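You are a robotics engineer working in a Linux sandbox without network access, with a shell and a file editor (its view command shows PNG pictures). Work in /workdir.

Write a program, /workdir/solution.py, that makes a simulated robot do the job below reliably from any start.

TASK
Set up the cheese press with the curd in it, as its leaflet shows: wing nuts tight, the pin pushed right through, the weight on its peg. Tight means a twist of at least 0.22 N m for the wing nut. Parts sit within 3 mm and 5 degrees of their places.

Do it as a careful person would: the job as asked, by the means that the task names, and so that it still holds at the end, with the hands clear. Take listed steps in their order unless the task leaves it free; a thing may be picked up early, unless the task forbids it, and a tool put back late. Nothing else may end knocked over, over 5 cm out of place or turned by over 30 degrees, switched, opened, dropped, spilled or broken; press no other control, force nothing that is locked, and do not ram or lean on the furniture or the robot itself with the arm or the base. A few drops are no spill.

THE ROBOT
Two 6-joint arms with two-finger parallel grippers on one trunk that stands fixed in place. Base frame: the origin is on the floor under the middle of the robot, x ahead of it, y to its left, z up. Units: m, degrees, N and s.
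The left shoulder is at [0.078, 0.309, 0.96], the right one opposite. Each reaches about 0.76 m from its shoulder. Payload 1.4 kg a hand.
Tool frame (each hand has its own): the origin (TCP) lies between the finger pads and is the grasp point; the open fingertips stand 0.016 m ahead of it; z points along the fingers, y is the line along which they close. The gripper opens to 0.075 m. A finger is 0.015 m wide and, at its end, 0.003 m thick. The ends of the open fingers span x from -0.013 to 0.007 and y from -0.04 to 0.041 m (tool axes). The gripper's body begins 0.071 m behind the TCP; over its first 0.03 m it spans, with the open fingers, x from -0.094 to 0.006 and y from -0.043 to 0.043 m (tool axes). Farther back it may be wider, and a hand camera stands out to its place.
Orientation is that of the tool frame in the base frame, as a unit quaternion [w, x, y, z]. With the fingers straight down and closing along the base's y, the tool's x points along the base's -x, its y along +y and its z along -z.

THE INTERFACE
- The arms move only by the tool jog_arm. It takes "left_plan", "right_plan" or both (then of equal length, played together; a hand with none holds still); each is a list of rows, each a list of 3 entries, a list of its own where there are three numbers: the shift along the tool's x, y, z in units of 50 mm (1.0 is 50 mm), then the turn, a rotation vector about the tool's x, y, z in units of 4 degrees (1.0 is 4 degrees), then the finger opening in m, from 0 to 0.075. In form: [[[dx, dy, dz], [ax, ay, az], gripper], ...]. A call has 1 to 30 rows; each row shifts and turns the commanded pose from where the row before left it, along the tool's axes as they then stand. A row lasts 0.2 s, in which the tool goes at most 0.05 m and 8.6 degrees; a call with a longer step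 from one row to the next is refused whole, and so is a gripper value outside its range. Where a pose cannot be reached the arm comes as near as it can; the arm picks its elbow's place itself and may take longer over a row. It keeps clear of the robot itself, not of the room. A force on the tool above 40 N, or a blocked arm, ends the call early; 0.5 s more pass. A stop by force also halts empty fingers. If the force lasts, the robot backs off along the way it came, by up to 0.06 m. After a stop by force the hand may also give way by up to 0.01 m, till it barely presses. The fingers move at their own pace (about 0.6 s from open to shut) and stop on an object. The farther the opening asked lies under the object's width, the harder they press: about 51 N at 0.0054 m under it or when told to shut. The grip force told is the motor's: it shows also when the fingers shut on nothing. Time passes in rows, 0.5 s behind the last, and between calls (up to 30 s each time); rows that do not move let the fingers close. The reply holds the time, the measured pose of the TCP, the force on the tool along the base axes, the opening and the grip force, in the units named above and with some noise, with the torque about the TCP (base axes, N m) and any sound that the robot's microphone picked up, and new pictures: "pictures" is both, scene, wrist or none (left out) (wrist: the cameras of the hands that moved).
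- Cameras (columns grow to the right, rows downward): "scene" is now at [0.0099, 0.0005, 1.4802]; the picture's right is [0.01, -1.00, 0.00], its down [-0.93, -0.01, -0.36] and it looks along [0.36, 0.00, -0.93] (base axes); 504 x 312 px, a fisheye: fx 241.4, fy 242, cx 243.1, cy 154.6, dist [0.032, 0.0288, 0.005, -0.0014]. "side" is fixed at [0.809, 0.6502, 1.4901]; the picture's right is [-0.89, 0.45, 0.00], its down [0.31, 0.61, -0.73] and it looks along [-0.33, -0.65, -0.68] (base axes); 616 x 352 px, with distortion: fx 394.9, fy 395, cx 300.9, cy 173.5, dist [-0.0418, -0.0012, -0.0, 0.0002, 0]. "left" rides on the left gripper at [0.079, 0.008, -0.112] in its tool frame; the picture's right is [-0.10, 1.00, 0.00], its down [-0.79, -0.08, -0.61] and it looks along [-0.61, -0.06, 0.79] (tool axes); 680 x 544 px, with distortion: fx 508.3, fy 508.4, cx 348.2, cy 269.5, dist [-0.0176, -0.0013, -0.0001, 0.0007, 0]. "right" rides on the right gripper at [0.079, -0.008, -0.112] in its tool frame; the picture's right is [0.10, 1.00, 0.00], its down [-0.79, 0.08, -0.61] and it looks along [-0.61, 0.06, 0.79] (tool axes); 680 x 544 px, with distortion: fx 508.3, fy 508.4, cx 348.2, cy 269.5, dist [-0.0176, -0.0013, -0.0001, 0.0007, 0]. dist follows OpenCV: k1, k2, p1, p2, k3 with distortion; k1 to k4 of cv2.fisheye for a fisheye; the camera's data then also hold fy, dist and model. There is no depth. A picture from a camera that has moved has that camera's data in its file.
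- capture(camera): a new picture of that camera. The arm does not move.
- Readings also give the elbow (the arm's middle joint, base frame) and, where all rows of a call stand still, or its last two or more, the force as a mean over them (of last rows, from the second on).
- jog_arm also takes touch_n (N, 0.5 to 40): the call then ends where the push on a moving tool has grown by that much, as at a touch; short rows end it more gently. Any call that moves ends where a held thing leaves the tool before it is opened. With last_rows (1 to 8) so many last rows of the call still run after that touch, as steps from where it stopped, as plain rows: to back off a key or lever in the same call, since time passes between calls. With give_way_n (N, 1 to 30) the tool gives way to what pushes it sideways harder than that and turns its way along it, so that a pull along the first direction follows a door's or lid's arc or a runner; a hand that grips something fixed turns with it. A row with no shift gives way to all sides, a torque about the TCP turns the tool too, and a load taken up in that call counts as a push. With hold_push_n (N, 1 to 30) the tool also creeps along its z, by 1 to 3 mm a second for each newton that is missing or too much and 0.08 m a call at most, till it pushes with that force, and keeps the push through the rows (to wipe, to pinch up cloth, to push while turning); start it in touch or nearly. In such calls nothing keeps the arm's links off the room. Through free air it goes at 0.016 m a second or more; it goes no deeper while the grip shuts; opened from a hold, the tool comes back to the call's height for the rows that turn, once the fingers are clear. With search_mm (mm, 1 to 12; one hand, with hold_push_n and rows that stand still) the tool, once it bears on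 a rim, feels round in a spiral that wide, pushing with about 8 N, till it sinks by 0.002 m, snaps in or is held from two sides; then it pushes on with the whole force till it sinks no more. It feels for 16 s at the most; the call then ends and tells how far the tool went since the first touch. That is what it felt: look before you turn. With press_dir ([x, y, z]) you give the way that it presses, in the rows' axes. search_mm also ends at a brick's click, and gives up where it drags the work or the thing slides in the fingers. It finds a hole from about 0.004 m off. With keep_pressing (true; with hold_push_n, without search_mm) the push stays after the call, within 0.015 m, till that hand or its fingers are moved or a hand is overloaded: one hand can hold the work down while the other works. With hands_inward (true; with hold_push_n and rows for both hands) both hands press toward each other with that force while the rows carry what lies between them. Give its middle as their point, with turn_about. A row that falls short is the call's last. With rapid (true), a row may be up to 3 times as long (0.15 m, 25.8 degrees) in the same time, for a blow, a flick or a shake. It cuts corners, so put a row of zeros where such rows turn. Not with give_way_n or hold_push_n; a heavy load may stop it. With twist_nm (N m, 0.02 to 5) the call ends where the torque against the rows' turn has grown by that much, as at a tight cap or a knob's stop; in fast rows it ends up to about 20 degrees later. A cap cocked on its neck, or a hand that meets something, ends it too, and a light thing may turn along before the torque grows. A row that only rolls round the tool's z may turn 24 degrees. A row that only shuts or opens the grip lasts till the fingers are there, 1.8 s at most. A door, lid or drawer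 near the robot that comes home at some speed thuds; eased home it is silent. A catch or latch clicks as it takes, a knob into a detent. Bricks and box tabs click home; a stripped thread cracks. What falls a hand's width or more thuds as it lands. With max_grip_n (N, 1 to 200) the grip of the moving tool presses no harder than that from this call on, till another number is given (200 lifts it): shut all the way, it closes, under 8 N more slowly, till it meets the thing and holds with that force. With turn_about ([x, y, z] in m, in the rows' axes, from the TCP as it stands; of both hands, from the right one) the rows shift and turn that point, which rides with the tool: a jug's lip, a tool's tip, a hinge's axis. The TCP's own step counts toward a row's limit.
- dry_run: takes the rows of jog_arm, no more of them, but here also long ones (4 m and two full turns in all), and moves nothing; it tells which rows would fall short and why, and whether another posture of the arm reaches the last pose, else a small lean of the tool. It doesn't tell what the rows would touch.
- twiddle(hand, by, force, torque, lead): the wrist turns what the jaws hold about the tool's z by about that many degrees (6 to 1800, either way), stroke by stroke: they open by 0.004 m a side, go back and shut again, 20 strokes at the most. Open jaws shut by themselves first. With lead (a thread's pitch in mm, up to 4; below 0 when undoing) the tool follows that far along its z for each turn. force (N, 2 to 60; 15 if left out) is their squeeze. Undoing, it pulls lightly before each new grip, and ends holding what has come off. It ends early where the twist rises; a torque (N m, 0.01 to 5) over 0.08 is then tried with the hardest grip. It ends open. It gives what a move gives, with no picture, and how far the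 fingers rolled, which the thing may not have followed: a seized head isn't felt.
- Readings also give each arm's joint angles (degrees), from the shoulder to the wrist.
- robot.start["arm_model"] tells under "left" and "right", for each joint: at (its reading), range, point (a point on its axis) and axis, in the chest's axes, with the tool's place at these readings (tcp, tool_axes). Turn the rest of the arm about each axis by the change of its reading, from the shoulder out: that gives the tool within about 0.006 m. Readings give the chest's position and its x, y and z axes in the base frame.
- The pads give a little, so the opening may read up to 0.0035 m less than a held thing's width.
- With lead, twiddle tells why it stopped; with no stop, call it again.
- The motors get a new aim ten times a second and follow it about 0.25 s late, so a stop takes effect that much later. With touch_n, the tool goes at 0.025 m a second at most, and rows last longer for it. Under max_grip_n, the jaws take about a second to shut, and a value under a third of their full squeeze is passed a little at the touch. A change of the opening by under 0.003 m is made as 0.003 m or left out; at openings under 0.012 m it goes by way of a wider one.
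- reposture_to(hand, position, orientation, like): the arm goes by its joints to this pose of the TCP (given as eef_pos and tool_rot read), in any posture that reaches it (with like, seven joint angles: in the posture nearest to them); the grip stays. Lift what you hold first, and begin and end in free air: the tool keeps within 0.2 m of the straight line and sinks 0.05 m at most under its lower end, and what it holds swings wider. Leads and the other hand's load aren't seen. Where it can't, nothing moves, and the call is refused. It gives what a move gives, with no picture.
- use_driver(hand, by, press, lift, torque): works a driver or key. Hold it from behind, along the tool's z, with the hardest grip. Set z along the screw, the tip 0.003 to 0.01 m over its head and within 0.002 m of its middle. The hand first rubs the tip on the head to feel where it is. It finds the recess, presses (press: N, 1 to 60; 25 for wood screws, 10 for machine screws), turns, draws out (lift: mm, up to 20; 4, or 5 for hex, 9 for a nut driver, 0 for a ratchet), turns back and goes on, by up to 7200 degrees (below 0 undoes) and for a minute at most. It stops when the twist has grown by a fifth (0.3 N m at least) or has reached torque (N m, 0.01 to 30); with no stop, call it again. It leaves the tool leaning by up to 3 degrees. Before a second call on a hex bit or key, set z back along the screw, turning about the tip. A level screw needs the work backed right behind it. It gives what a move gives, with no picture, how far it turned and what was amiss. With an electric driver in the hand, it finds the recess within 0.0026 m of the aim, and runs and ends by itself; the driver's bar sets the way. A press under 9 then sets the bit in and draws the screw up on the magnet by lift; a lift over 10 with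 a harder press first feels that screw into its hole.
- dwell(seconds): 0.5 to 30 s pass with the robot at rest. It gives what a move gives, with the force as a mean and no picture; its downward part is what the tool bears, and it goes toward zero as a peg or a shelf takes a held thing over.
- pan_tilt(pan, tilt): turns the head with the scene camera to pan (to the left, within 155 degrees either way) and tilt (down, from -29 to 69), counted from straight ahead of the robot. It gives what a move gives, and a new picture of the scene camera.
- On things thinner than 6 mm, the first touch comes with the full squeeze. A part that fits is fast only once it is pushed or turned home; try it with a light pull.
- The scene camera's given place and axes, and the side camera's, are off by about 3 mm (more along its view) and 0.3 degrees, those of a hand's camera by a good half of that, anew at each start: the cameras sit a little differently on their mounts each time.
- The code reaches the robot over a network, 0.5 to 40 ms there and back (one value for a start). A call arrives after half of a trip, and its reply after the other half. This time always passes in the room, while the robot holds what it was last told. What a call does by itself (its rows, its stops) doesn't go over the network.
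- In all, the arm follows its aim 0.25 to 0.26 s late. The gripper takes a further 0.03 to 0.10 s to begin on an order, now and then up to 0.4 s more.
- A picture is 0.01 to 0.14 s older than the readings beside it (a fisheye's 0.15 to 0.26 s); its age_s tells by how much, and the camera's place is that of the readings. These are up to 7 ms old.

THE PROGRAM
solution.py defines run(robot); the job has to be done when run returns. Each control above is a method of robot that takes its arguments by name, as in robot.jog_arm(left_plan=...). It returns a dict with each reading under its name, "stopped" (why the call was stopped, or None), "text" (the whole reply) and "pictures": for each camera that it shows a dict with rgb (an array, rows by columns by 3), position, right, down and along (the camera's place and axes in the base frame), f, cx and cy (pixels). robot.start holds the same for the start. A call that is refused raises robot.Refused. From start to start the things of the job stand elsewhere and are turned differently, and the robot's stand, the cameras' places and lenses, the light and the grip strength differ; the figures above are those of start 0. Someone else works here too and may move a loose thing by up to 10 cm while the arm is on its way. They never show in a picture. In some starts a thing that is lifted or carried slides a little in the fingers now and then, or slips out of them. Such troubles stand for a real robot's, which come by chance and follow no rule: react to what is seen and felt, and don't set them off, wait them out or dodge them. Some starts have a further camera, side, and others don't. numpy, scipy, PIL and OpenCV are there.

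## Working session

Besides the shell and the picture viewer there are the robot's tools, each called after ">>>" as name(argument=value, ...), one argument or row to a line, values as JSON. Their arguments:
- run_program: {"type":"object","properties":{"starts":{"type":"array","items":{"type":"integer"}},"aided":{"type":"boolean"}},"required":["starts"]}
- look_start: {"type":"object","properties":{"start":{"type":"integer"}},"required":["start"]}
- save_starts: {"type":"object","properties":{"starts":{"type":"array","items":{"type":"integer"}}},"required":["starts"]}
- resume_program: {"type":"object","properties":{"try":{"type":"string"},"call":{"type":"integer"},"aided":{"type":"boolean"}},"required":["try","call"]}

Start 0 reads:
t: 0.0
left_eef_pos: [0.2853, 0.4305, 1.002]
left_tool_rot: [-0.004, -0.005, 1.0, 0.002]
left_wrist_force: [0.3, -0.1, -0.4]
left_wrist_torque: [-0.01, -0.03, 0.02]
left_finger_gap: 0.0749
left_gripper_force: 0.0
left_joint angles: [-25.7, 6.4, 0.0, 92.9, 81.1, 90.4, -25.1]
left_elbow: [0.1049, 0.3208, 1.2221]
right_eef_pos: [0.2363, -0.4923, 0.9633]
right_tool_rot: [-0.006, 0.007, 1.0, 0.002]
right_wrist_force: [-0.2, -0.2, -0.9]
right_wrist_torque: [-0.03, -0.03, -0.04]
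right_finger_gap: 0.0749
right_gripper_force: 0.0
right_joint angles: [-41.0, 5.3, 0.0, 103.0, 72.4, 90.3, -40.2]
right_elbow: [0.093, -0.3288, 1.2227]
chest position: [0.0001, -0.0002, 0.9599]
chest axes: [[1.0, -0.0002, 0.0], [0.0002, 1.0, 0.0], [0.0, 0.0, 1.0]]
head pan, tilt: [0.5, 68.8]
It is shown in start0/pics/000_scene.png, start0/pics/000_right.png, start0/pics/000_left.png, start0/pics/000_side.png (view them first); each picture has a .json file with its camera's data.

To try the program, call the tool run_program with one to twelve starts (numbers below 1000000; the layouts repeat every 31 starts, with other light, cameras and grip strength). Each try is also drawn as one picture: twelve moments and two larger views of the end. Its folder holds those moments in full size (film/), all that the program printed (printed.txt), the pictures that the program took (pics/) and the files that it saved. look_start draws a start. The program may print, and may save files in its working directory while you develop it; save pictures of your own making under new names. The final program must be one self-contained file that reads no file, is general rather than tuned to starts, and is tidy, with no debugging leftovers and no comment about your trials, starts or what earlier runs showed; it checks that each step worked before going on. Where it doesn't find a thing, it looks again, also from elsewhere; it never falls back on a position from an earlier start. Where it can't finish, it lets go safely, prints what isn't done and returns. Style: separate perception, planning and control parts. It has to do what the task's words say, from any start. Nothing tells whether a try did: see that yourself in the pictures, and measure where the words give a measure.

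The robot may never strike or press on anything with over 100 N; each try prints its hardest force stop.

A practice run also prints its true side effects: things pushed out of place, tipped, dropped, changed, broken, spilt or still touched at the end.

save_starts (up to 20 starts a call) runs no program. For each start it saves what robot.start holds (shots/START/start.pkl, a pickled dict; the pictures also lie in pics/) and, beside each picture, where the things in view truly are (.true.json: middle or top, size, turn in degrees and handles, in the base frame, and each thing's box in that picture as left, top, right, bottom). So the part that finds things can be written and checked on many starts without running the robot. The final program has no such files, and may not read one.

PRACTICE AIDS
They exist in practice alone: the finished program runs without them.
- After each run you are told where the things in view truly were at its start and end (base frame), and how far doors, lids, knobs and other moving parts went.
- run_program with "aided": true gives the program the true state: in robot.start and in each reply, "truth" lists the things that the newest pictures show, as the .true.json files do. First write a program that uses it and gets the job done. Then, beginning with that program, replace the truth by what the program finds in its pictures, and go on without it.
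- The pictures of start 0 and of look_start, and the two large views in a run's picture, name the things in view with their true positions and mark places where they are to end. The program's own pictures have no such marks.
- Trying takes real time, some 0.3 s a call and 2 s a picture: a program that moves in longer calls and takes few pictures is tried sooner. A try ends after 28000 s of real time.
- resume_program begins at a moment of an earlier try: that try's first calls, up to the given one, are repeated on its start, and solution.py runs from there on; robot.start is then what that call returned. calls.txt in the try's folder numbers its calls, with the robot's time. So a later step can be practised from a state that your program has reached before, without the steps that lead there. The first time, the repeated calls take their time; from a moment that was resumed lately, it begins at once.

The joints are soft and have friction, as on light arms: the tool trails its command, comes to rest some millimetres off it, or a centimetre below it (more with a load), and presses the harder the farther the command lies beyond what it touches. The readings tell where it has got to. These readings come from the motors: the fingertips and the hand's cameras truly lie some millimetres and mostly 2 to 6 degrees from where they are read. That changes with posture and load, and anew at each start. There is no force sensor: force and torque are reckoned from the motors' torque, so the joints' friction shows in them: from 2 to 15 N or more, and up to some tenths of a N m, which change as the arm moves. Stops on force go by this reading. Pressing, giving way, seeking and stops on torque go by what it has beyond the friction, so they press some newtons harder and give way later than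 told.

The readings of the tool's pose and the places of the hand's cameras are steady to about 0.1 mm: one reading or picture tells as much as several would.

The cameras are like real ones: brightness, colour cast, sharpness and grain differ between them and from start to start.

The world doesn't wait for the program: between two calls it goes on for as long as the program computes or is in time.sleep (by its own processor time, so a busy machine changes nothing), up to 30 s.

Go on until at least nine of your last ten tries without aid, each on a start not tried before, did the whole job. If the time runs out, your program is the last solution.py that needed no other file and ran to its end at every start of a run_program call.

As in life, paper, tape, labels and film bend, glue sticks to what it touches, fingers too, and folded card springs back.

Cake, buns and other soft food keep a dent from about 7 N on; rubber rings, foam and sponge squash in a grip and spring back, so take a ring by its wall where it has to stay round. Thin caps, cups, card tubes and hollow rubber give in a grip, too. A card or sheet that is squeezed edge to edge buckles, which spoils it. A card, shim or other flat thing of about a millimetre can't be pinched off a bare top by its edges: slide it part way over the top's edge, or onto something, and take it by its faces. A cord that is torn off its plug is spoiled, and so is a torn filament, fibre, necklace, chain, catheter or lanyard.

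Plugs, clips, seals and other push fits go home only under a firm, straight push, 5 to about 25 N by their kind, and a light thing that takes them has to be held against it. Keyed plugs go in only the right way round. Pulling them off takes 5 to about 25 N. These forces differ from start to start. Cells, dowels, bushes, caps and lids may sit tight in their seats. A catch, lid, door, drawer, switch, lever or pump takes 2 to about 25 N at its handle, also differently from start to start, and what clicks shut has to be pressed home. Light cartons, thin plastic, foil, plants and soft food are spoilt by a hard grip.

```bash
cd /workdir; ls -laR . | head -50; cat start0/pics/*.json; nproc; free -g; python3 -c "import cv2, scipy, numpy; print(cv2.__version__, scipy.__version__, numpy.__version__)"
```

```text
.:
total 16
drwxr-xr-x  4 agent agent 4096 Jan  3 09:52 .
drwxr-xr-x 22 root  root  4096 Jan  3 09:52 ..
drwxr-xr-x  2 agent agent 4096 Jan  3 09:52 pics
drwxr-xr-x  3 agent agent 4096 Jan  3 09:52 start0

./pics:
total 8
drwxr-xr-x 2 agent agent 4096 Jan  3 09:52 .
drwxr-xr-x 4 agent agent 4096 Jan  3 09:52 ..

./start0:
total 12
drwxr-xr-x 3 agent agent 4096 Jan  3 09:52 .
drwxr-xr-x 4 agent agent 4096 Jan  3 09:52 ..
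drwxr-xr-x 2 agent agent 4096 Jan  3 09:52 pics

./start0/pics:
total 1512
drwxr-xr-x 2 agent agent   4096 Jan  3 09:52 .
drwxr-xr-x 3 agent agent   4096 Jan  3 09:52 ..
-rw-r--r-- 1 agent agent    278 Jan  1  1970 000_left.json
-rw-r--r-- 1 agent agent 503617 Jan  1  1970 000_left.png
-rw-r--r-- 1 agent agent    279 Jan  1  1970 000_right.json
-rw-r--r-- 1 agent agent 468354 Jan  1  1970 000_right.png
-rw-r--r-- 1 agent agent    267 Jan  1  1970 000_scene.json
-rw-r--r-- 1 agent agent 228180 Jan  1  1970 000_scene.png
-rw-r--r-- 1 agent agent    274 Jan  1  1970 000_side.json
-rw-r--r-- 1 agent agent 316428 Jan  1  1970 000_side.png
{"position": [0.2069, 0.438, 1.1134], "right": [0.0861, 0.9963, 0.0033], "down": [0.7936, -0.0706, 0.6044], "along": [0.6024, -0.0494, -0.7967], "f": 508.3, "cx": 348.2, "cy": 269.5, "fy": 508.4, "dist": [-0.0176, -0.0013, -0.0001, 0.0007, 0], "model": "radial", "age_s": 0.027}{"position": [0.1584, -0.4981, 1.0772], "right": [-0.0833, 0.9965, 0.0053], "down": [0.7952, 0.0632, 0.6031], "along": [0.6007, 0.0546, -0.7976], "f": 508.3, "cx": 348.2, "cy": 269.5, "fy": 508.4, "dist": [-0.0176, -0.0013, -0.0001, 0.0007, 0], "model": "radial", "age_s": 0.036}{"position": [0.0099, 0.0005, 1.4802], "right": [0.0088, -1.0, 0.0], "down": [-0.932, -0.0082, -0.3624], "along": [0.3623, 0.0032, -0.932], "f": 241.4, "cx": 243.1, "cy": 154.6, "fy": 242.0, "dist": [0.032, 0.0288, 0.005, -0.0014], "model": "fisheye", "age_s": 0.177}{"position": [0.809, 0.6502, 1.4901], "right": [-0.8913, 0.4535, 0.0], "down": [0.3101, 0.6094, -0.7297], "along": [-0.3309, -0.6504, -0.6837], "f": 394.9, "cx": 300.9, "cy": 173.5, "fy": 395.0, "dist": [-0.0418, -0.0012, -0.0, 0.0002, 0], "model": "radial", "age_s": 0.045}2
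               total        used        free      shared  buff/cache   available
Mem:               3           0           3           0           0           3
Swap:              0           0           0
4.12.0 1.16.1 2.3.5
```

View /workdir/start0/pics/000_scene.png

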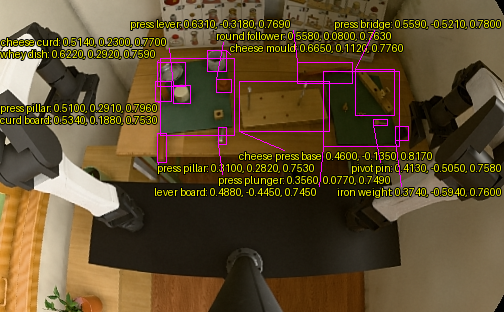

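View /workdir/start0/pics/000_right.png

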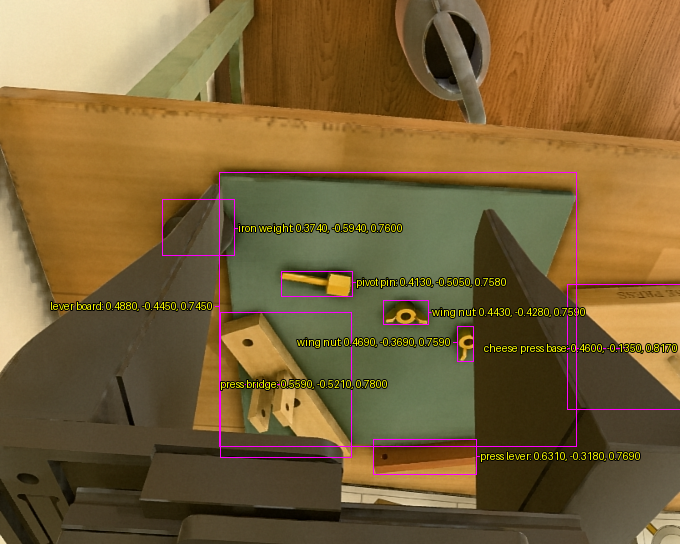

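View /workdir/start0/pics/000_left.png

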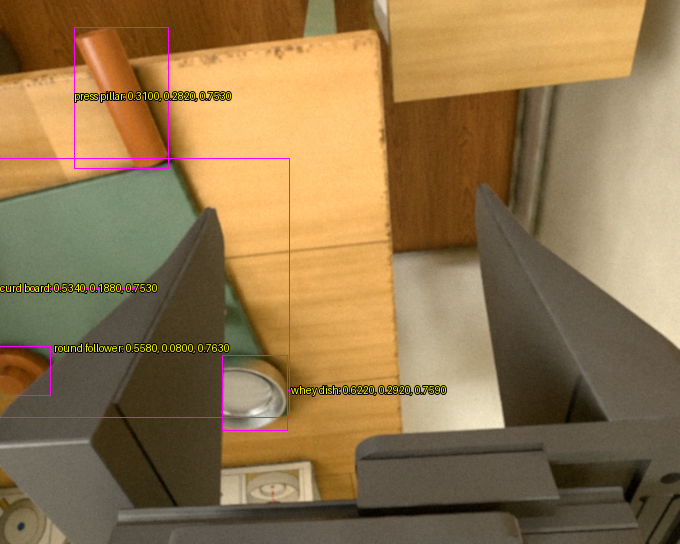

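View /workdir/start0/pics/000_side.png

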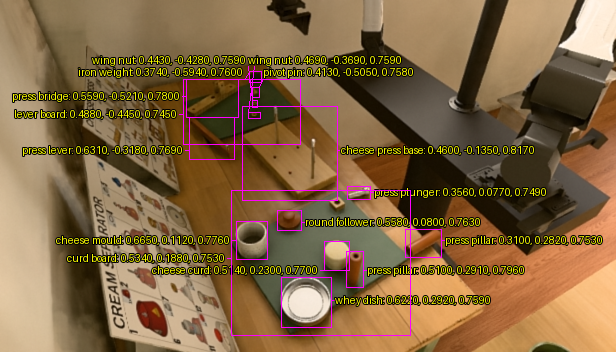

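>>> save_starts(
  starts=[0,1,2,3,4,5,6,7,8,9,10,11,12,13,14,15,16,17,18,19],
)

```text
shots/0: start.pkl, pics/000_scene.true.json, pics/000_right.true.json, pics/000_left.true.json, pics/000_side.true.json
shots/1: start.pkl, pics/000_scene.true.json, pics/000_right.true.json, pics/000_left.true.json, pics/000_side.true.json
shots/2: start.pkl, pics/000_scene.true.json, pics/000_right.true.json, pics/000_left.true.json, pics/000_side.true.json
shots/3: start.pkl, pics/000_scene.true.json, pics/000_right.true.json, pics/000_left.true.json, pics/000_side.true.json
shots/4: start.pkl, pics/000_scene.true.json, pics/000_right.true.json, pics/000_left.true.json, pics/000_side.true.json
shots/5: start.pkl, pics/000_scene.true.json, pics/000_right.true.json, pics/000_left.true.json, pics/000_side.true.json
shots/6: start.pkl, pics/000_scene.true.json, pics/000_right.true.json, pics/000_left.true.json, pics/000_side.true.json
shots/7: start.pkl, pics/000_scene.true.json, pics/000_right.true.json, pics/000_left.true.json, pics/000_side.true.json
shots/8: start.pkl, pics/000_scene.true.json, pics/000_right.true.json, pics/000_left.true.json, pics/000_side.true.json
shots/9: start.pkl, pics/000_scene.true.json, pics/000_right.true.json, pics/000_left.true.json, pics/000_side.true.json
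shots/10: start.pkl, pics/000_scene.true.json, pics/000_right.true.json, pics/000_left.true.json, pics/000_side.true.json
shots/11: start.pkl, pics/000_scene.true.json, pics/000_right.true.json, pics/000_left.true.json, pics/000_side.true.json
shots/12: start.pkl, pics/000_scene.true.json, pics/000_right.true.json, pics/000_left.true.json, pics/000_side.true.json
shots/13: start.pkl, pics/000_scene.true.json, pics/000_right.true.json, pics/000_left.true.json, pics/000_side.true.json
shots/14: start.pkl, pics/000_scene.true.json, pics/000_right.true.json, pics/000_left.true.json, pics/000_side.true.json
shots/15: start.pkl, pics/000_scene.true.json, pics/000_right.true.json, pics/000_left.true.json, pics/000_side.true.json
shots/16: start.pkl, pics/000_scene.true.json, pics/000_right.true.json, pics/000_left.true.json, pics/000_side.true.json
shots/17: start.pkl, pics/000_scene.true.json, pics/000_right.true.json, pics/000_left.true.json, pics/000_side.true.json
shots/18: start.pkl, pics/000_scene.true.json, pics/000_right.true.json, pics/000_left.true.json, pics/000_side.true.json
shots/19: start.pkl, pics/000_scene.true.json, pics/000_right.true.json, pics/000_left.true.json, pics/000_side.true.json
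```

>>> save_starts(
  starts=[20,21,22,23,24,25,26,27,28,29,30],
)

```text
shots/20: start.pkl, pics/000_scene.true.json, pics/000_right.true.json, pics/000_left.true.json, pics/000_side.true.json
shots/21: start.pkl, pics/000_scene.true.json, pics/000_right.true.json, pics/000_left.true.json, pics/000_side.true.json
shots/22: start.pkl, pics/000_scene.true.json, pics/000_right.true.json, pics/000_left.true.json, pics/000_side.true.json
shots/23: start.pkl, pics/000_scene.true.json, pics/000_right.true.json, pics/000_left.true.json, pics/000_side.true.json
shots/24: start.pkl, pics/000_scene.true.json, pics/000_right.true.json, pics/000_left.true.json, pics/000_side.true.json
shots/25: start.pkl, pics/000_scene.true.json, pics/000_right.true.json, pics/000_left.true.json, pics/000_side.true.json
shots/26: start.pkl, pics/000_scene.true.json, pics/000_right.true.json, pics/000_left.true.json, pics/000_side.true.json
shots/27: start.pkl, pics/000_scene.true.json, pics/000_right.true.json, pics/000_left.true.json, pics/000_side.true.json
shots/28: start.pkl, pics/000_scene.true.json, pics/000_right.true.json, pics/000_left.true.json, pics/000_side.true.json
shots/29: start.pkl, pics/000_scene.true.json, pics/000_right.true.json, pics/000_left.true.json, pics/000_side.true.json
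shots/30: start.pkl, pics/000_scene.true.json, pics/000_right.true.json, pics/000_left.true.json, pics/000_side.true.json
```

```bash
cd /workdir; ls -la shots/0 shots/0/pics; cat shots/0/pics/000_scene.true.json; echo; cat shots/0/pics/000_side.true.json; python3 -c "
import pickle
d=pickle.load(open('shots/0/start.pkl','rb'))
for k,v in d.items():
    if k=='pictures':
        for c,p in v.items(): print(c,{a:(b if a!='rgb' else b.shape) for a,b in p.items()})
    else: print(k,v)
"
```

```text
shots/0:
total 3284
drwxr-xr-x  3 agent agent    4096 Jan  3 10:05 .
drwxr-xr-x 33 agent agent    4096 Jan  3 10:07 ..
drwxr-xr-x  2 agent agent    4096 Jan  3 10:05 pics
-rw-r--r--  1 agent agent 3347357 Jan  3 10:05 start.pkl

shots/0/pics:
total 1548
drwxr-xr-x 2 agent agent   4096 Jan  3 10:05 .
drwxr-xr-x 3 agent agent   4096 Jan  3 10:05 ..
-rw-r--r-- 1 agent agent    278 Jan  1  1970 000_left.json
-rw-r--r-- 1 agent agent 535014 Jan  1  1970 000_left.png
-rw-r--r-- 1 agent agent   2414 Jan  1  1970 000_left.true.json
-rw-r--r-- 1 agent agent    279 Jan  1  1970 000_right.json
-rw-r--r-- 1 agent agent 479417 Jan  1  1970 000_right.png
-rw-r--r-- 1 agent agent   2535 Jan  1  1970 000_right.true.json
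-rw-r--r-- 1 agent agent    267 Jan  1  1970 000_scene.json
-rw-r--r-- 1 agent agent 218170 Jan  1  1970 000_scene.png
-rw-r--r-- 1 agent agent   2695 Jan  1  1970 000_scene.true.json
-rw-r--r-- 1 agent agent    274 Jan  1  1970 000_side.json
-rw-r--r-- 1 agent agent 300369 Jan  1  1970 000_side.png
-rw-r--r-- 1 agent agent   2761 Jan  1  1970 000_side.true.json
{"time_s": 0.0, "things": [{"name": "cheese press base", "centre": [0.46, -0.135, 0.817], "size": [0.3, 0.13, 0.155], "yaw": -83.0, "tilt": 0, "foot_top_z": [0.74, 0.895], "box": [239, 81, 329, 131]}, {"name": "whey dish", "centre": [0.622, 0.292, 0.759], "size": [0.1, 0.1, 0.018], "yaw": 92.0, "tilt": 0, "foot_top_z": [0.75, 0.768], "box": [157, 62, 185, 86]}, {"name": "cheese mould", "centre": [0.665, 0.112, 0.776], "size": [0.067, 0.067, 0.052], "yaw": -64.0, "tilt": 0, "foot_top_z": [0.75, 0.802], "box": [207, 50, 226, 71]}, {"name": "cheese curd", "centre": [0.514, 0.23, 0.77], "size": [0.054, 0.054, 0.04], "yaw": 89.0, "tilt": 0, "foot_top_z": [0.75, 0.79], "box": [173, 85, 190, 103]}, {"name": "round follower", "centre": [0.558, 0.08, 0.763], "size": [0.058, 0.058, 0.026], "yaw": 3.0, "tilt": 0, "foot_top_z": [0.75, 0.776], "box": [216, 79, 231, 92]}, {"name": "press pillar", "centre": [0.51, 0.291, 0.796], "size": [0.026, 0.026, 0.092], "yaw": -69.0, "tilt": 0, "foot_top_z": [0.75, 0.842], "box": [155, 81, 171, 101]}, {"name": "press pillar", "centre": [0.31, 0.282, 0.753], "size": [0.026, 0.026, 0.092], "yaw": -85.0, "tilt": 90, "foot_top_z": [0.736, 0.769], "box": [157, 133, 166, 162]}, {"name": "press bridge", "centre": [0.559, -0.521, 0.78], "size": [0.208, 0.038, 0.061], "yaw": 27.0, "tilt": 0, "foot_top_z": [0.75, 0.811], "box": [355, 69, 394, 115]}, {"name": "press plunger", "centre": [0.356, 0.077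, 0.749], "size": [0.022, 0.022, 0.058], "yaw": 89.0, "tilt": 85, "foot_top_z": [0.732, 0.767], "box": [218, 127, 226, 144]}, {"name": "press lever", "centre": [0.631, -0.318, 0.769], "size": [0.23, 0.014, 0.038], "yaw": 104.0, "tilt": 0, "foot_top_z": [0.75, 0.788], "box": [297, 62, 352, 83]}, {"name": "pivot pin", "centre": [0.413, -0.505, 0.758], "size": [0.018, 0.055, 0.016], "yaw": 172.0, "tilt": 0, "foot_top_z": [0.75, 0.766], "box": [373, 119, 387, 125]}, {"name": "iron weight", "centre": [0.374, -0.594, 0.76], "size": [0.044, 0.044, 0.028], "yaw": 121.0, "tilt": 17, "foot_top_z": [0.738, 0.782], "box": [395, 126, 408, 140]}, {"name": "wing nut", "centre": [0.469, -0.369, 0.759], "size": [0.037, 0.017, 0.018], "yaw": -12.0, "tilt": 0, "foot_top_z": [0.75, 0.768]}, {"name": "wing nut", "centre": [0.443, -0.428, 0.759], "size": [0.037, 0.017, 0.018], "yaw": -89.0, "tilt": 0, "foot_top_z": [0.75, 0.768]}, {"name": "lever board", "centre": [0.488, -0.445, 0.745], "size": [0.26, 0.32, 0.01], "yaw": -89.0, "tilt": 0, "foot_top_z": [0.74, 0.75], "box": [323, 71, 399, 146]}, {"name": "curd board", "centre": [0.534, 0.188, 0.753], "size": [0.26, 0.32, 0.026], "yaw": -83.0, "tilt": 0, "foot_top_z": [0.74, 0.766], "box": [160, 58, 234, 135]}]}
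{"time_s": 0.0, "things": [{"name": "cheese press base", "centre": [0.46, -0.135, 0.817], "size": [0.3, 0.13, 0.155], "yaw": -83.0, "tilt": 0, "foot_top_z": [0.74, 0.895], "box": [242, 106, 337, 200]}, {"name": "whey dish", "centre": [0.622, 0.292, 0.759], "size": [0.1, 0.1, 0.018], "yaw": 92.0, "tilt": 0, "foot_top_z": [0.75, 0.768], "box": [281, 277, 331, 327]}, {"name": "cheese mould", "centre": [0.665, 0.112, 0.776], "size": [0.067, 0.067, 0.052], "yaw": -64.0, "tilt": 0, "foot_top_z": [0.75, 0.802], "box": [236, 221, 267, 259]}, {"name": "cheese curd", "centre": [0.514, 0.23, 0.77], "size": [0.054, 0.054, 0.04], "yaw": 89.0, "tilt": 0, "foot_top_z": [0.75, 0.79], "box": [324, 241, 349, 270]}, {"name": "round follower", "centre": [0.558, 0.08, 0.763], "size": [0.058, 0.058, 0.026], "yaw": 3.0, "tilt": 0, "foot_top_z": [0.75, 0.776], "box": [277, 210, 301, 230]}, {"name": "press pillar", "centre": [0.51, 0.291, 0.796], "size": [0.026, 0.026, 0.092], "yaw": -69.0, "tilt": 0, "foot_top_z": [0.75, 0.842], "box": [346, 251, 363, 287]}, {"name": "press pillar", "centre": [0.31, 0.282, 0.753], "size": [0.026, 0.026, 0.092], "yaw": -85.0, "tilt": 90, "foot_top_z": [0.736, 0.769], "box": [405, 229, 441, 257]}, {"name": "press bridge", "centre": [0.559, -0.521, 0.78], "size": [0.208, 0.038, 0.061], "yaw": 27.0, "tilt": 0, "foot_top_z": [0.75, 0.811], "box": [186, 79, 238, 117]}, {"name": "press plunger", "centre": [0.356, 0.077, 0.749], "size": [0.022, 0.022, 0.058], "yaw": 89.0, "tilt": 85, "foot_top_z": [0.732, 0.767], "box": [347, 186, 370, 199]}, {"name": "press lever", "centre": [0.631, -0.318, 0.769], "size": [0.23, 0.014, 0.038], "yaw": 104.0, "tilt": 0, "foot_top_z": [0.75, 0.788], "box": [189, 117, 234, 159]}, {"name": "pivot pin", "centre": [0.413, -0.505, 0.758], "size":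 [0.018, 0.055, 0.016], "yaw": 172.0, "tilt": 0, "foot_top_z": [0.75, 0.766], "box": [252, 87, 259, 97]}, {"name": "iron weight", "centre": [0.374, -0.594, 0.76], "size": [0.044, 0.044, 0.028], "yaw": 121.0, "tilt": 17, "foot_top_z": [0.738, 0.782], "box": [249, 71, 261, 82]}, {"name": "wing nut", "centre": [0.469, -0.369, 0.759], "size": [0.037, 0.017, 0.018], "yaw": -12.0, "tilt": 0, "foot_top_z": [0.75, 0.768], "box": [248, 112, 260, 118]}, {"name": "wing nut", "centre": [0.443, -0.428, 0.759], "size": [0.037, 0.017, 0.018], "yaw": -89.0, "tilt": 0, "foot_top_z": [0.75, 0.768], "box": [252, 100, 257, 107]}, {"name": "lever board", "centre": [0.488, -0.445, 0.745], "size": [0.26, 0.32, 0.01], "yaw": -89.0, "tilt": 0, "foot_top_z": [0.74, 0.75], "box": [183, 79, 300, 144]}, {"name": "curd board", "centre": [0.534, 0.188, 0.753], "size": [0.26, 0.32, 0.026], "yaw": -83.0, "tilt": 0, "foot_top_z": [0.74, 0.766], "box": [231, 190, 410, 335]}]}stopped None
text t: 0.0
left_eef_pos: [0.2853, 0.4305, 1.002]
left_tool_rot: [-0.004, -0.005, 1.0, 0.002]
left_wrist_force: [0.3, -0.1, -0.4]
left_wrist_torque: [-0.01, -0.03, 0.02]
left_finger_gap: 0.0749
left_gripper_force: 0.0
left_joint angles: [-25.7, 6.4, 0.0, 92.9, 81.1, 90.4, -25.1]
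left_elbow: [0.1049, 0.3208, 1.2221]
right_eef_pos: [0.2363, -0.4923, 0.9633]
right_tool_rot: [-0.006, 0.007, 1.0, 0.002]
right_wrist_force: [-0.2, -0.2, -0.9]
right_wrist_torque: [-0.03, -0.03, -0.04]
right_finger_gap: 0.0749
right_gripper_force: 0.0
right_joint angles: [-41.0, 5.3, 0.0, 103.0, 72.4, 90.3, -40.2]
right_elbow: [0.093, -0.3288, 1.2227]
chest position: [0.0001, -0.0002, 0.9599]
chest axes: [[1.0, -0.0002, 0.0], [0.0002, 1.0, 0.0], [0.0, 0.0, 1.0]]
head pan, tilt: [0.5, 68.8]
t 0.0
left_eef_pos [0.2853, 0.4305, 1.002]
left_tool_rot [-0.004, -0.005, 1.0, 0.002]
left_wrist_force [0.3, -0.1, -0.4]
left_wrist_torque [-0.01, -0.03, 0.02]
left_finger_gap 0.0749
left_gripper_force 0.0
left_joint angles [-25.7, 6.4, 0.0, 92.9, 81.1, 90.4, -25.1]
left_elbow [0.1049, 0.3208, 1.2221]
right_eef_pos [0.2363, -0.4923, 0.9633]
right_tool_rot [-0.006, 0.007, 1.0, 0.002]
right_wrist_force [-0.2, -0.2, -0.9]
right_wrist_torque [-0.03, -0.03, -0.04]
right_finger_gap 0.0749
right_gripper_force 0.0
right_joint angles [-41.0, 5.3, 0.0, 103.0, 72.4, 90.3, -40.2]
right_elbow [0.093, -0.3288, 1.2227]
chest position [0.0001, -0.0002, 0.9599]
chest axes [[1.0, -0.0002, 0.0], [0.0002, 1.0, 0.0], [0.0, 0.0, 1.0]]
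head pan, tilt [0.5, 68.8]
scene {'position': array([9.9000e-03, 5.0000e-04, 1.4802e+00]), 'right': array([ 0.0088, -1.    ,  0.    ]), 'down': array([-0.932 , -0.0082, -0.3624]), 'along': array([ 0.3623,  0.0032, -0.932 ]), 'f': 241.4, 'cx': 243.1, 'cy': 154.6, 'fy': 242.0, 'dist': array([ 0.032 ,  0.0288,  0.005 , -0.0014]), 'model': 'fisheye', 'age_s': 0.177, 'rgb': (312, 504, 3)}
right {'position': array([ 0.1584, -0.4981,  1.0772]), 'right': array([-0.0833,  0.9965,  0.0053]), 'down': array([0.7952, 0.0632, 0.6031]), 'along': array([ 0.6007,  0.0546, -0.7976]), 'f': 508.3, 'cx': 348.2, 'cy': 269.5, 'fy': 508.4, 'dist': array([-0.0176, -0.0013, -0.0001,  0.0007,  0.    ]), 'model': 'radial', 'age_s': 0.036, 'rgb': (544, 680, 3)}
left {'position': array([0.2069, 0.438 , 1.1134]), 'right': array([0.0861, 0.9963, 0.0033]), 'down': array([ 0.7936, -0.0706,  0.6044]), 'along': array([ 0.6024, -0.0494, -0.7967]), 'f': 508.3, 'cx': 348.2, 'cy': 269.5, 'fy': 508.4, 'dist': array([-0.0176, -0.0013, -0.0001,  0.0007,  0.    ]), 'model': 'radial', 'age_s': 0.027, 'rgb': (544, 680, 3)}
side {'position': array([0.809 , 0.6502, 1.4901]), 'right': array([-0.8913,  0.4535,  0.    ]), 'down': array([ 0.3101,  0.6094, -0.7297]), 'along': array([-0.3309, -0.6504, -0.6837]), 'f': 394.9, 'cx': 300.9, 'cy': 173.5, 'fy': 395.0, 'dist': array([-0.0418, -0.0012, -0.    ,  0.0002,  0.    ]), 'model': 'radial', 'age_s': 0.045, 'rgb': (352, 616, 3)}
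arm_model {'left': {'at': [-25.73, 6.43, 0.0, 92.92, 81.05, 90.44, -25.08], 'range': [[-148.0, 173.0], [-88.0, 118.0], [0.0, 0.0], [2.0, 175.0], [-88.0, 88.0], [2.0, 178.0], [-118.0, 118.0]], 'point': [[0.06, 0.3, -0.0409], [0.078, 0.3087, 0.0], [0.078, 0.3087, 0.0], [0.1046, 0.3215, 0.2623], [0.3312, 0.4306, 0.2818], [0.3663, 0.4476, 0.2075], [0.3304, 0.4306, 0.1725]], 'axis': [[0.0, 0.0, -1.0], [-0.4341, 0.9009, 0.0], [0.0, 0.0, 0.0], [-0.4341, 0.9009, 0.0], [-0.4341, 0.9009, 0.0], [0.9009, 0.4341, -0.0069], [0.0095, -0.0039, 0.9999]], 'slides': [False, False, False, False, False, False, False], 'tcp': [0.2852, 0.4306, 0.0419], 'tool_axes': [[-0.9999, -0.0114, 0.0095], [-0.0113, 0.9999, 0.004], [-0.0095, 0.0039, -0.9999]]}, 'right': {'at': [-41.04, 5.26, 0.0, 103.02, 72.39, 90.25, -40.22], 'range': [[-148.0, 173.0], [-88.0, 118.0], [0.0, 0.0], [2.0, 175.0], [-88.0, 88.0], [2.0, 178.0], [-118.0, 118.0]], 'point': [[0.06, -0.3, -0.0409], [0.0751, -0.3131, 0.0], [0.0751, -0.3131, 0.0], [0.0934, -0.329, 0.2629], [0.283, -0.4941, 0.243], [0.3122, -0.5195, 0.1685], [0.282, -0.4934, 0.1337]], 'axis': [[0.0, 0.0, 1.0], [0.6566, 0.7543, 0.0], [0.0, 0.0, 0.0], [0.6566, 0.7543, 0.0], [0.6566, 0.7543, 0.0], [-0.7542, 0.6565, 0.0117], [-0.0117, 0.0044, -0.9999]], 'slides': [False, False, False, False, False, False, False], 'tcp': [0.2364, -0.4922, 0.0032], 'tool_axes': [[-0.9998, 0.0142, 0.0118], [0.0142, 0.9999, 0.0042], [-0.0117, 0.0044, -0.9999]]}}
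```

```bash
cd /workdir; mkdir -p tmp; cat > tmp/up.py <<'EOF'
import sys, cv2
# up.py in out scale [x0 y0 x1 y1]
a=sys.argv
im=cv2.imread(a[1]); s=float(a[3])
if len(a)>4:
    x0,y0,x1,y1=map(int,a[4:8]); im=im[y0:y1,x0:x1]
cv2.imwrite(a[2],cv2.resize(im,None,fx=s,fy=s,interpolation=cv2.INTER_CUBIC))
EOF
python3 tmp/up.py shots/0/pics/000_scene.png tmp/a.png 4 130 0 430 190
python3 tmp/up.py shots/0/pics/000_side.png tmp/b.png 3 20 30 460 352
```

```text
(no output)
```

View /workdir/tmp/a.png

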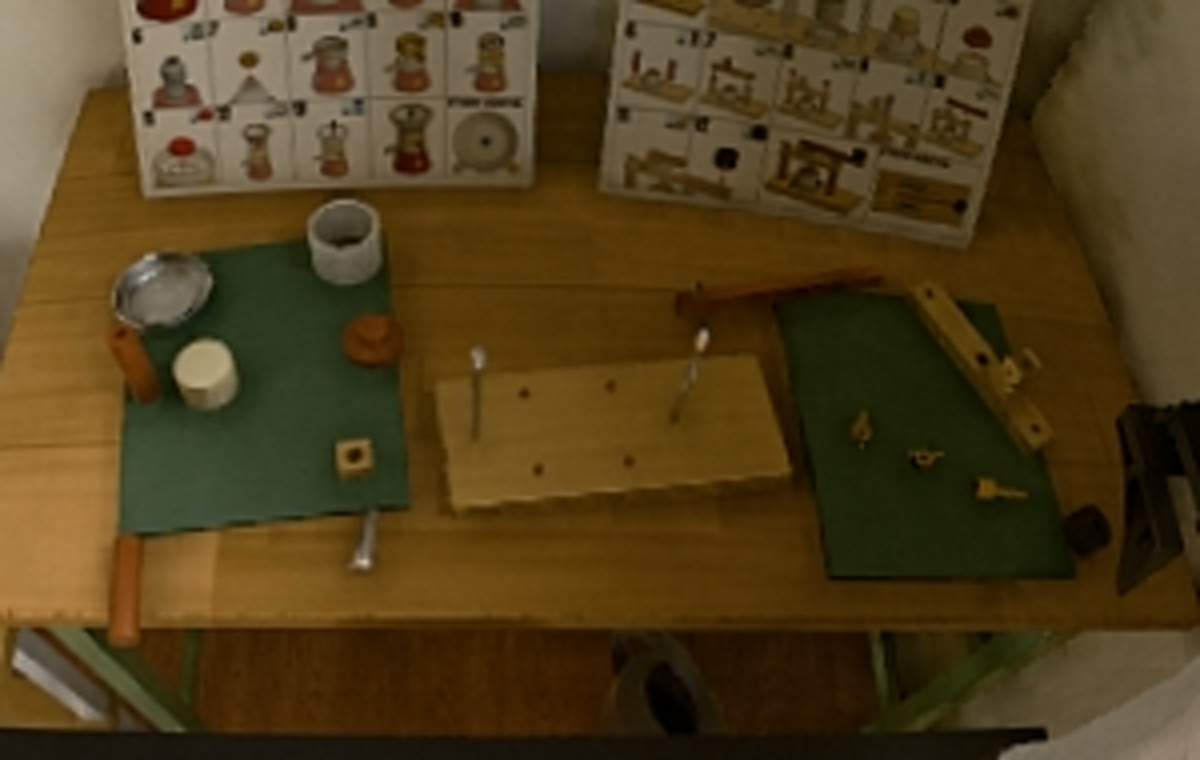

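View /workdir/tmp/b.png

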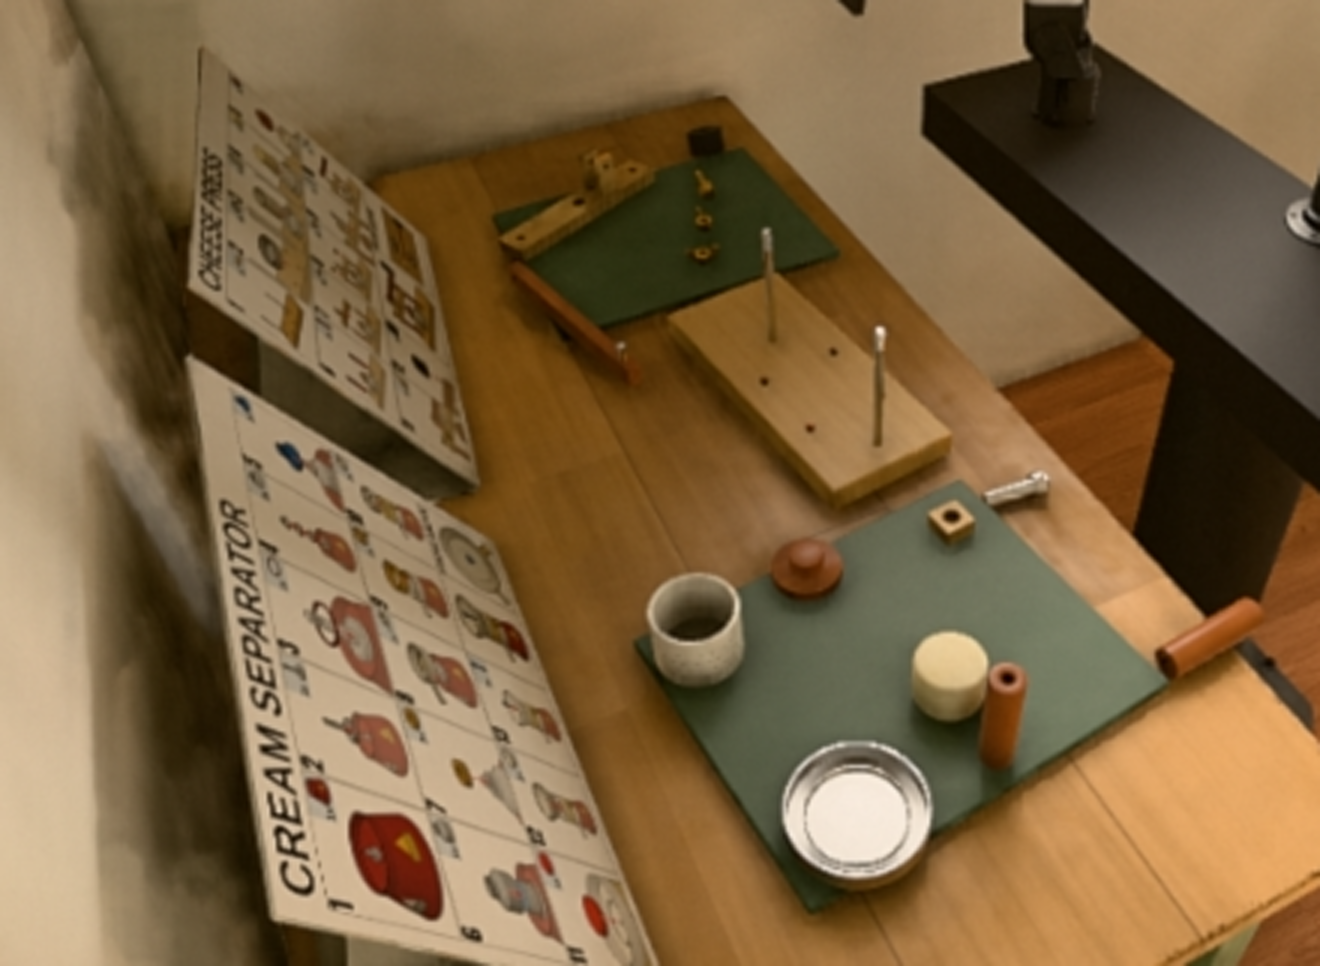

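```bash
cd /workdir; cat > tmp/truth.py <<'EOF'
import json,glob,sys
def load(s):
    out={}
    for c in ['scene','side','left','right']:
        try: t=json.load(open(f'shots/{s}/pics/000_{c}.true.json'))['things']
        except: continue
        for x in t:
            k=(x['name'],tuple(x['centre']))
            out.setdefault(k,x)
    return list(out.values())
if __name__=='__main__':
  for s in map(int,sys.argv[1:]):
    print('--',s)
    for x in load(s):
        print(' ',x['name'],x['centre'],x['size'],x['yaw'],x['tilt'],x['foot_top_z'],{k:v for k,v in x.items() if k not in('name','centre','size','yaw','tilt','foot_top_z','box')})
EOF
python3 tmp/truth.py 1 2 3 4 5; cat shots/0/pics/000_right.true.json | head -c 1500
```

```text
-- 1
  cheese press base [0.585, -0.031, 0.817] [0.3, 0.13, 0.155] -113.0 0 [0.74, 0.895] {}
  whey dish [0.682, 0.418, 0.758] [0.1, 0.1, 0.018] -10.0 10 [0.738, 0.777] {}
  cheese mould [0.615, 0.224, 0.776] [0.067, 0.067, 0.052] -73.0 0 [0.75, 0.802] {}
  cheese curd [0.552, 0.401, 0.77] [0.054, 0.054, 0.04] -128.0 0 [0.75, 0.79] {}
  round follower [0.376, 0.164, 0.761] [0.058, 0.058, 0.026] -132.0 18 [0.736, 0.786] {}
  press pillar [0.414, 0.239, 0.796] [0.026, 0.026, 0.092] -20.0 0 [0.75, 0.842] {}
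  press pillar [0.525, 0.174, 0.796] [0.026, 0.026, 0.092] 156.0 0 [0.75, 0.842] {}
  press bridge [0.518, -0.498, 0.777] [0.208, 0.038, 0.061] -6.0 14 [0.74, 0.814] {}
  press plunger [0.463, 0.309, 0.779] [0.022, 0.022, 0.058] -155.0 0 [0.75, 0.808] {}
  press lever [0.61, -0.323, 0.769] [0.23, 0.014, 0.038] 105.0 0 [0.75, 0.788] {}
  pivot pin [0.457, -0.302, 0.758] [0.018, 0.055, 0.016] 89.0 0 [0.75, 0.766] {}
  iron weight [0.44, -0.357, 0.764] [0.044, 0.044, 0.028] 161.0 0 [0.75, 0.778] {}
  wing nut [0.525, -0.244, 0.759] [0.037, 0.017, 0.018] 163.0 0 [0.75, 0.768] {}
  wing nut [0.518, -0.321, 0.759] [0.037, 0.017, 0.018] -88.0 0 [0.75, 0.768] {}
  lever board [0.545, -0.35, 0.745] [0.26, 0.32, 0.01] -90.0 0 [0.74, 0.75] {}
  curd board [0.545, 0.28, 0.753] [0.26, 0.32, 0.026] -90.0 0 [0.74, 0.766] {}
-- 2
  cheese press base [0.475, 0.031, 0.817] [0.3, 0.13, 0.155] 2.0 0 [0.74, 0.895] {}
  whey dish [0.524, 0.464, 0.758] [0.1, 0.1, 0.018] 95.0 10 [0.739, 0.776] {}
  cheese mould [0.442, 0.224, 0.776] [0.067, 0.067, 0.052] -3.0 0 [0.75, 0.802] {}
  cheese curd [0.389, 0.327, 0.77] [0.054, 0.054, 0.04] -45.0 0 [0.75, 0.79] {}
  round follower [0.28, 0.191, 0.763] [0.058, 0.058, 0.026] -31.0 0 [0.75, 0.776] {}
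  press pillar [0.369, 0.4, 0.796] [0.026, 0.026, 0.092] -106.0 0 [0.75, 0.842] {}
  press pillar [0.279, 0.333, 0.796] [0.026, 0.026, 0.092] -66.0 0 [0.75, 0.842] {}
  press bridge [0.536, -0.339, 0.78] [0.208, 0.038, 0.061] 92.0 0 [0.75, 0.811] {}
  press plunger [0.597, 0.189, 0.769] [0.022, 0.022, 0.058] 9.0 0 [0.74, 0.798] {}
  press lever [0.605, -0.324, 0.769] [0.23, 0.014, 0.038] 79.0 0 [0.75, 0.788] {}
  pivot pin [0.316, -0.29, 0.754] [0.018, 0.055, 0.016] -75.0 14 [0.74, 0.769] {}
  iron weight [0.326, -0.423, 0.764] [0.044, 0.044, 0.028] 152.0 0 [0.75, 0.778] {}
  wing nut [0.457, -0.232, 0.759] [0.037, 0.017, 0.018] 20.0 0 [0.75, 0.768] {}
  wing nut [0.445, -0.376, 0.759] [0.037, 0.017, 0.018] -7.0 0 [0.75, 0.768] {}
  curd board [0.431, 0.321, 0.753] [0.26, 0.32, 0.026] -87.0 0 [0.74, 0.766] {}
  lever board [0.472, -0.322, 0.745] [0.26, 0.32, 0.01] -88.0 0 [0.74, 0.75] {}
-- 3
  cheese press base [0.5, 0.044, 0.817] [0.3, 0.13, 0.155] 18.0 0 [0.74, 0.895] {}
  whey dish [0.661, 0.46, 0.758] [0.1, 0.1, 0.018] 40.0 11 [0.736, 0.78] {}
  cheese mould [0.642, 0.257, 0.776] [0.067, 0.067, 0.052] 54.0 0 [0.75, 0.802] {}
  cheese curd [0.448, 0.466, 0.77] [0.054, 0.054, 0.04] 84.0 0 [0.75, 0.79] {}
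  round follower [0.463, 0.282, 0.763] [0.058, 0.058, 0.026] 114.0 0 [0.75, 0.776] {}
  press pillar [0.346, 0.531, 0.753] [0.026, 0.026, 0.092] -174.0 90 [0.735, 0.771] {}
  press pillar [0.519, 0.431, 0.796] [0.026, 0.026, 0.092] -153.0 0 [0.75, 0.842] {}
  press bridge [0.518, -0.239, 0.78] [0.208, 0.038, 0.061] -86.0 0 [0.75, 0.811] {}
  press plunger [0.357, 0.276, 0.779] [0.022, 0.022, 0.058] 158.0 0 [0.75, 0.808] {}
  press lever [0.619, -0.206, 0.769] [0.23, 0.014, 0.038] -118.0 0 [0.75, 0.788] {}
  pivot pin [0.328, -0.227, 0.758] [0.018, 0.055, 0.016] -6.0 0 [0.75, 0.766] {}
  iron weight [0.385, -0.372, 0.764] [0.044, 0.044, 0.028] 30.0 0 [0.75, 0.778] {}
  wing nut [0.469, -0.162, 0.759] [0.037, 0.017, 0.018] -86.0 0 [0.75, 0.768] {}
  wing nut [0.456, -0.217, 0.759] [0.037, 0.017, 0.018] -169.0 0 [0.75, 0.768] {}
  lever board [0.483, -0.242, 0.745] [0.26, 0.32, 0.01] -86.0 0 [0.74, 0.75] {}
  curd board [0.504, 0.364, 0.753] [0.26, 0.32, 0.026] -83.0 0 [0.74, 0.766] {}
-- 4
  cheese press base [0.49, -0.005, 0.817] [0.3, 0.13, 0.155] -176.0 0 [0.74, 0.895] {}
  whey dish [0.581, 0.387, 0.759] [0.1, 0.1, 0.018] -115.0 0 [0.75, 0.768] {}
  cheese mould [0.597, 0.222, 0.776] [0.067, 0.067, 0.052] 178.0 0 [0.75, 0.802] {}
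  cheese curd [0.362, 0.333, 0.77] [0.054, 0.054, 0.04] 171.0 0 [0.75, 0.79] {}
  round follower [0.478, 0.298, 0.763] [0.058, 0.058, 0.026] 4.0 0 [0.75, 0.776] {}
  press pillar [0.464, 0.22, 0.796] [0.026, 0.026, 0.092] 134.0 0 [0.75, 0.842] {}
  press pillar [0.37, 0.244, 0.796] [0.026, 0.026, 0.092] 19.0 0 [0.75, 0.842] {}
  press bridge [0.48, -0.3, 0.78] [0.208, 0.038, 0.061] -90.0 0 [0.75, 0.811] {}
  press plunger [0.33, 0.22, 0.769] [0.022, 0.022, 0.058] 5.0 0 [0.74, 0.798] {}
  press lever [0.559, -0.222, 0.769] [0.23, 0.014, 0.038] 73.0 0 [0.75, 0.788] {}
  pivot pin [0.297, -0.233, 0.758] [0.018, 0.055, 0.016] 77.0 0 [0.75, 0.766] {}
  iron weight [0.296, -0.445, 0.76] [0.044, 0.044, 0.028] 89.0 17 [0.74, 0.78] {}
  wing nut [0.39, -0.197, 0.759] [0.037, 0.017, 0.018] 88.0 0 [0.75, 0.768] {}
  wing nut [0.424, -0.271, 0.759] [0.037, 0.017, 0.018] -47.0 0 [0.75, 0.768] {}
  lever board [0.445, -0.3, 0.745] [0.26, 0.32, 0.01] -90.0 0 [0.74, 0.75] {}
  curd board [0.491, 0.306, 0.753] [0.26, 0.32, 0.026] -82.0 0 [0.74, 0.766] {}
-- 5
  cheese press base [0.505, -0.026, 0.817] [0.3, 0.13, 0.155] -123.0 0 [0.74, 0.895] {}
  whey dish [0.668, 0.343, 0.759] [0.1, 0.1, 0.018] -70.0 12 [0.736, 0.781] {}
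  cheese mould [0.578, 0.194, 0.776] [0.067, 0.067, 0.052] 78.0 0 [0.75, 0.802] {}
  cheese curd [0.491, 0.39, 0.77] [0.054, 0.054, 0.04] -85.0 0 [0.75, 0.79] {}
  round follower [0.458, 0.283, 0.763] [0.058, 0.058, 0.026] 81.0 0 [0.75, 0.776] {}
  press pillar [0.421, 0.355, 0.796] [0.026, 0.026, 0.092] -148.0 0 [0.75, 0.842] {}
  press pillar [0.332, 0.361, 0.786] [0.026, 0.026, 0.092] -129.0 0 [0.74, 0.832] {}
  press bridge [0.536, -0.38, 0.78] [0.208, 0.038, 0.061] -92.0 0 [0.75, 0.811] {}
  press plunger [0.35, 0.263, 0.779] [0.022, 0.022, 0.058] -159.0 0 [0.75, 0.808] {}
  press lever [0.601, -0.406, 0.769] [0.23, 0.014, 0.038] 90.0 0 [0.75, 0.788] {}
  pivot pin [0.394, -0.317, 0.758] [0.018, 0.055, 0.016] 123.0 0 [0.75, 0.766] {}
  iron weight [0.343, -0.43, 0.764] [0.044, 0.044, 0.028] 99.0 0 [0.75, 0.778] {}
  wing nut [0.46, -0.287, 0.759] [0.037, 0.017, 0.018] -92.0 0 [0.75, 0.768] {}
  wing nut [0.462, -0.42, 0.759] [0.037, 0.017, 0.018] -89.0 0 [0.75, 0.768] {}
  lever board [0.501, -0.378, 0.745] [0.26, 0.32, 0.01] -92.0 0 [0.74, 0.75] {}
  curd board [0.501, 0.305, 0.753] [0.26, 0.32, 0.026] -95.0 0 [0.74, 0.766] {}
{"time_s": 0.0, "things": [{"name": "cheese press base", "centre": [0.46, -0.135, 0.817], "size": [0.3, 0.13, 0.155], "yaw": -83.0, "tilt": 0, "foot_top_z": [0.74, 0.895], "box": [567, 284, 700, 409]}, {"name": "whey dish", "centre": [0.622, 0.292, 0.759], "size": [0.1, 0.1, 0.018], "yaw": 92.0, "tilt": 0, "foot_top_z": [0.75, 0.768]}, {"name": "cheese mould", "centre": [0.665, 0.112, 0.776], "size": [0.067, 0.067, 0.052], "yaw": -64.0, "tilt": 0, "foot_top_z": [0.75, 0.802]}, {"name": "cheese curd", "centre": [0.514, 0.23, 0.77], "size": [0.054, 0.054, 0.04], "yaw": 89.0, "tilt": 0, "foot_top_z": [0.75, 0.79]}, {"name": "round follower", "centre":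 [0.558, 0.08, 0.763], "size": [0.058, 0.058, 0.026], "yaw": 3.0, "tilt": 0, "foot_top_z": [0.75, 0.776]}, {"name": "press pillar", "centre": [0.51, 0.291, 0.796], "size": [0.026, 0.026, 0.092], "yaw": -69.0, "tilt": 0, "foot_top_z": [0.75, 0.842]}, {"name": "press pillar", "centre": [0.31, 0.282, 0.753], "size": [0.026, 0.026, 0.092], "yaw": -85.0, "tilt": 90, "foot_top_z": [0.736, 0.769]}, {"name": "press bridge", "centre": [0.559, -0.521, 0.78], "size": [0.208, 0.038, 0.061], "yaw": 27.0, "tilt": 0, "foot_top_z": [0.75, 0.811], "box": [220, 312, 351, 457]}, {"name": "press plunger", "centre": [0.356, 0.077, 0.749], "size": [0.022, 0.022, 0.058], "yaw": 89.0, "tilt": 85, "foot_top_z": [0.732, 0.767]}, {"name": "press lever", "centre": [0.631, -0.318, 0.769], "size": [0.23, 0.014, 0.038], "yaw": 104.0, "tilt": 0, "foot_top_z": [0.7
```

```bash
cd /workdir; python3 -c "
import cv2,numpy as np
for k,rg in enumerate([range(0,12),range(12,24),range(24,31)]):
    ims=[]
    for s in rg:
        im=cv2.imread(f'shots/{s}/pics/000_scene.png')
        h,w=im.shape[:2]
        im=im[0:200,w//2-170:w//2+170]
        im=cv2.resize(im,None,fx=1.7,fy=1.7,interpolation=cv2.INTER_CUBIC)
        cv2.putText(im,str(s)+' %dx%d'%(w,h),(5,20),0,0.7,(0,255,255),2)
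        ims.append(im)
    while len(ims)%3: ims.append(ims[0]*0)
    cv2.imwrite(f'tmp/m{k}.png',np.vstack([np.hstack(ims[i:i+3]) for i in range(0,len(ims),3)]))
"
```

```text
(no output)
```

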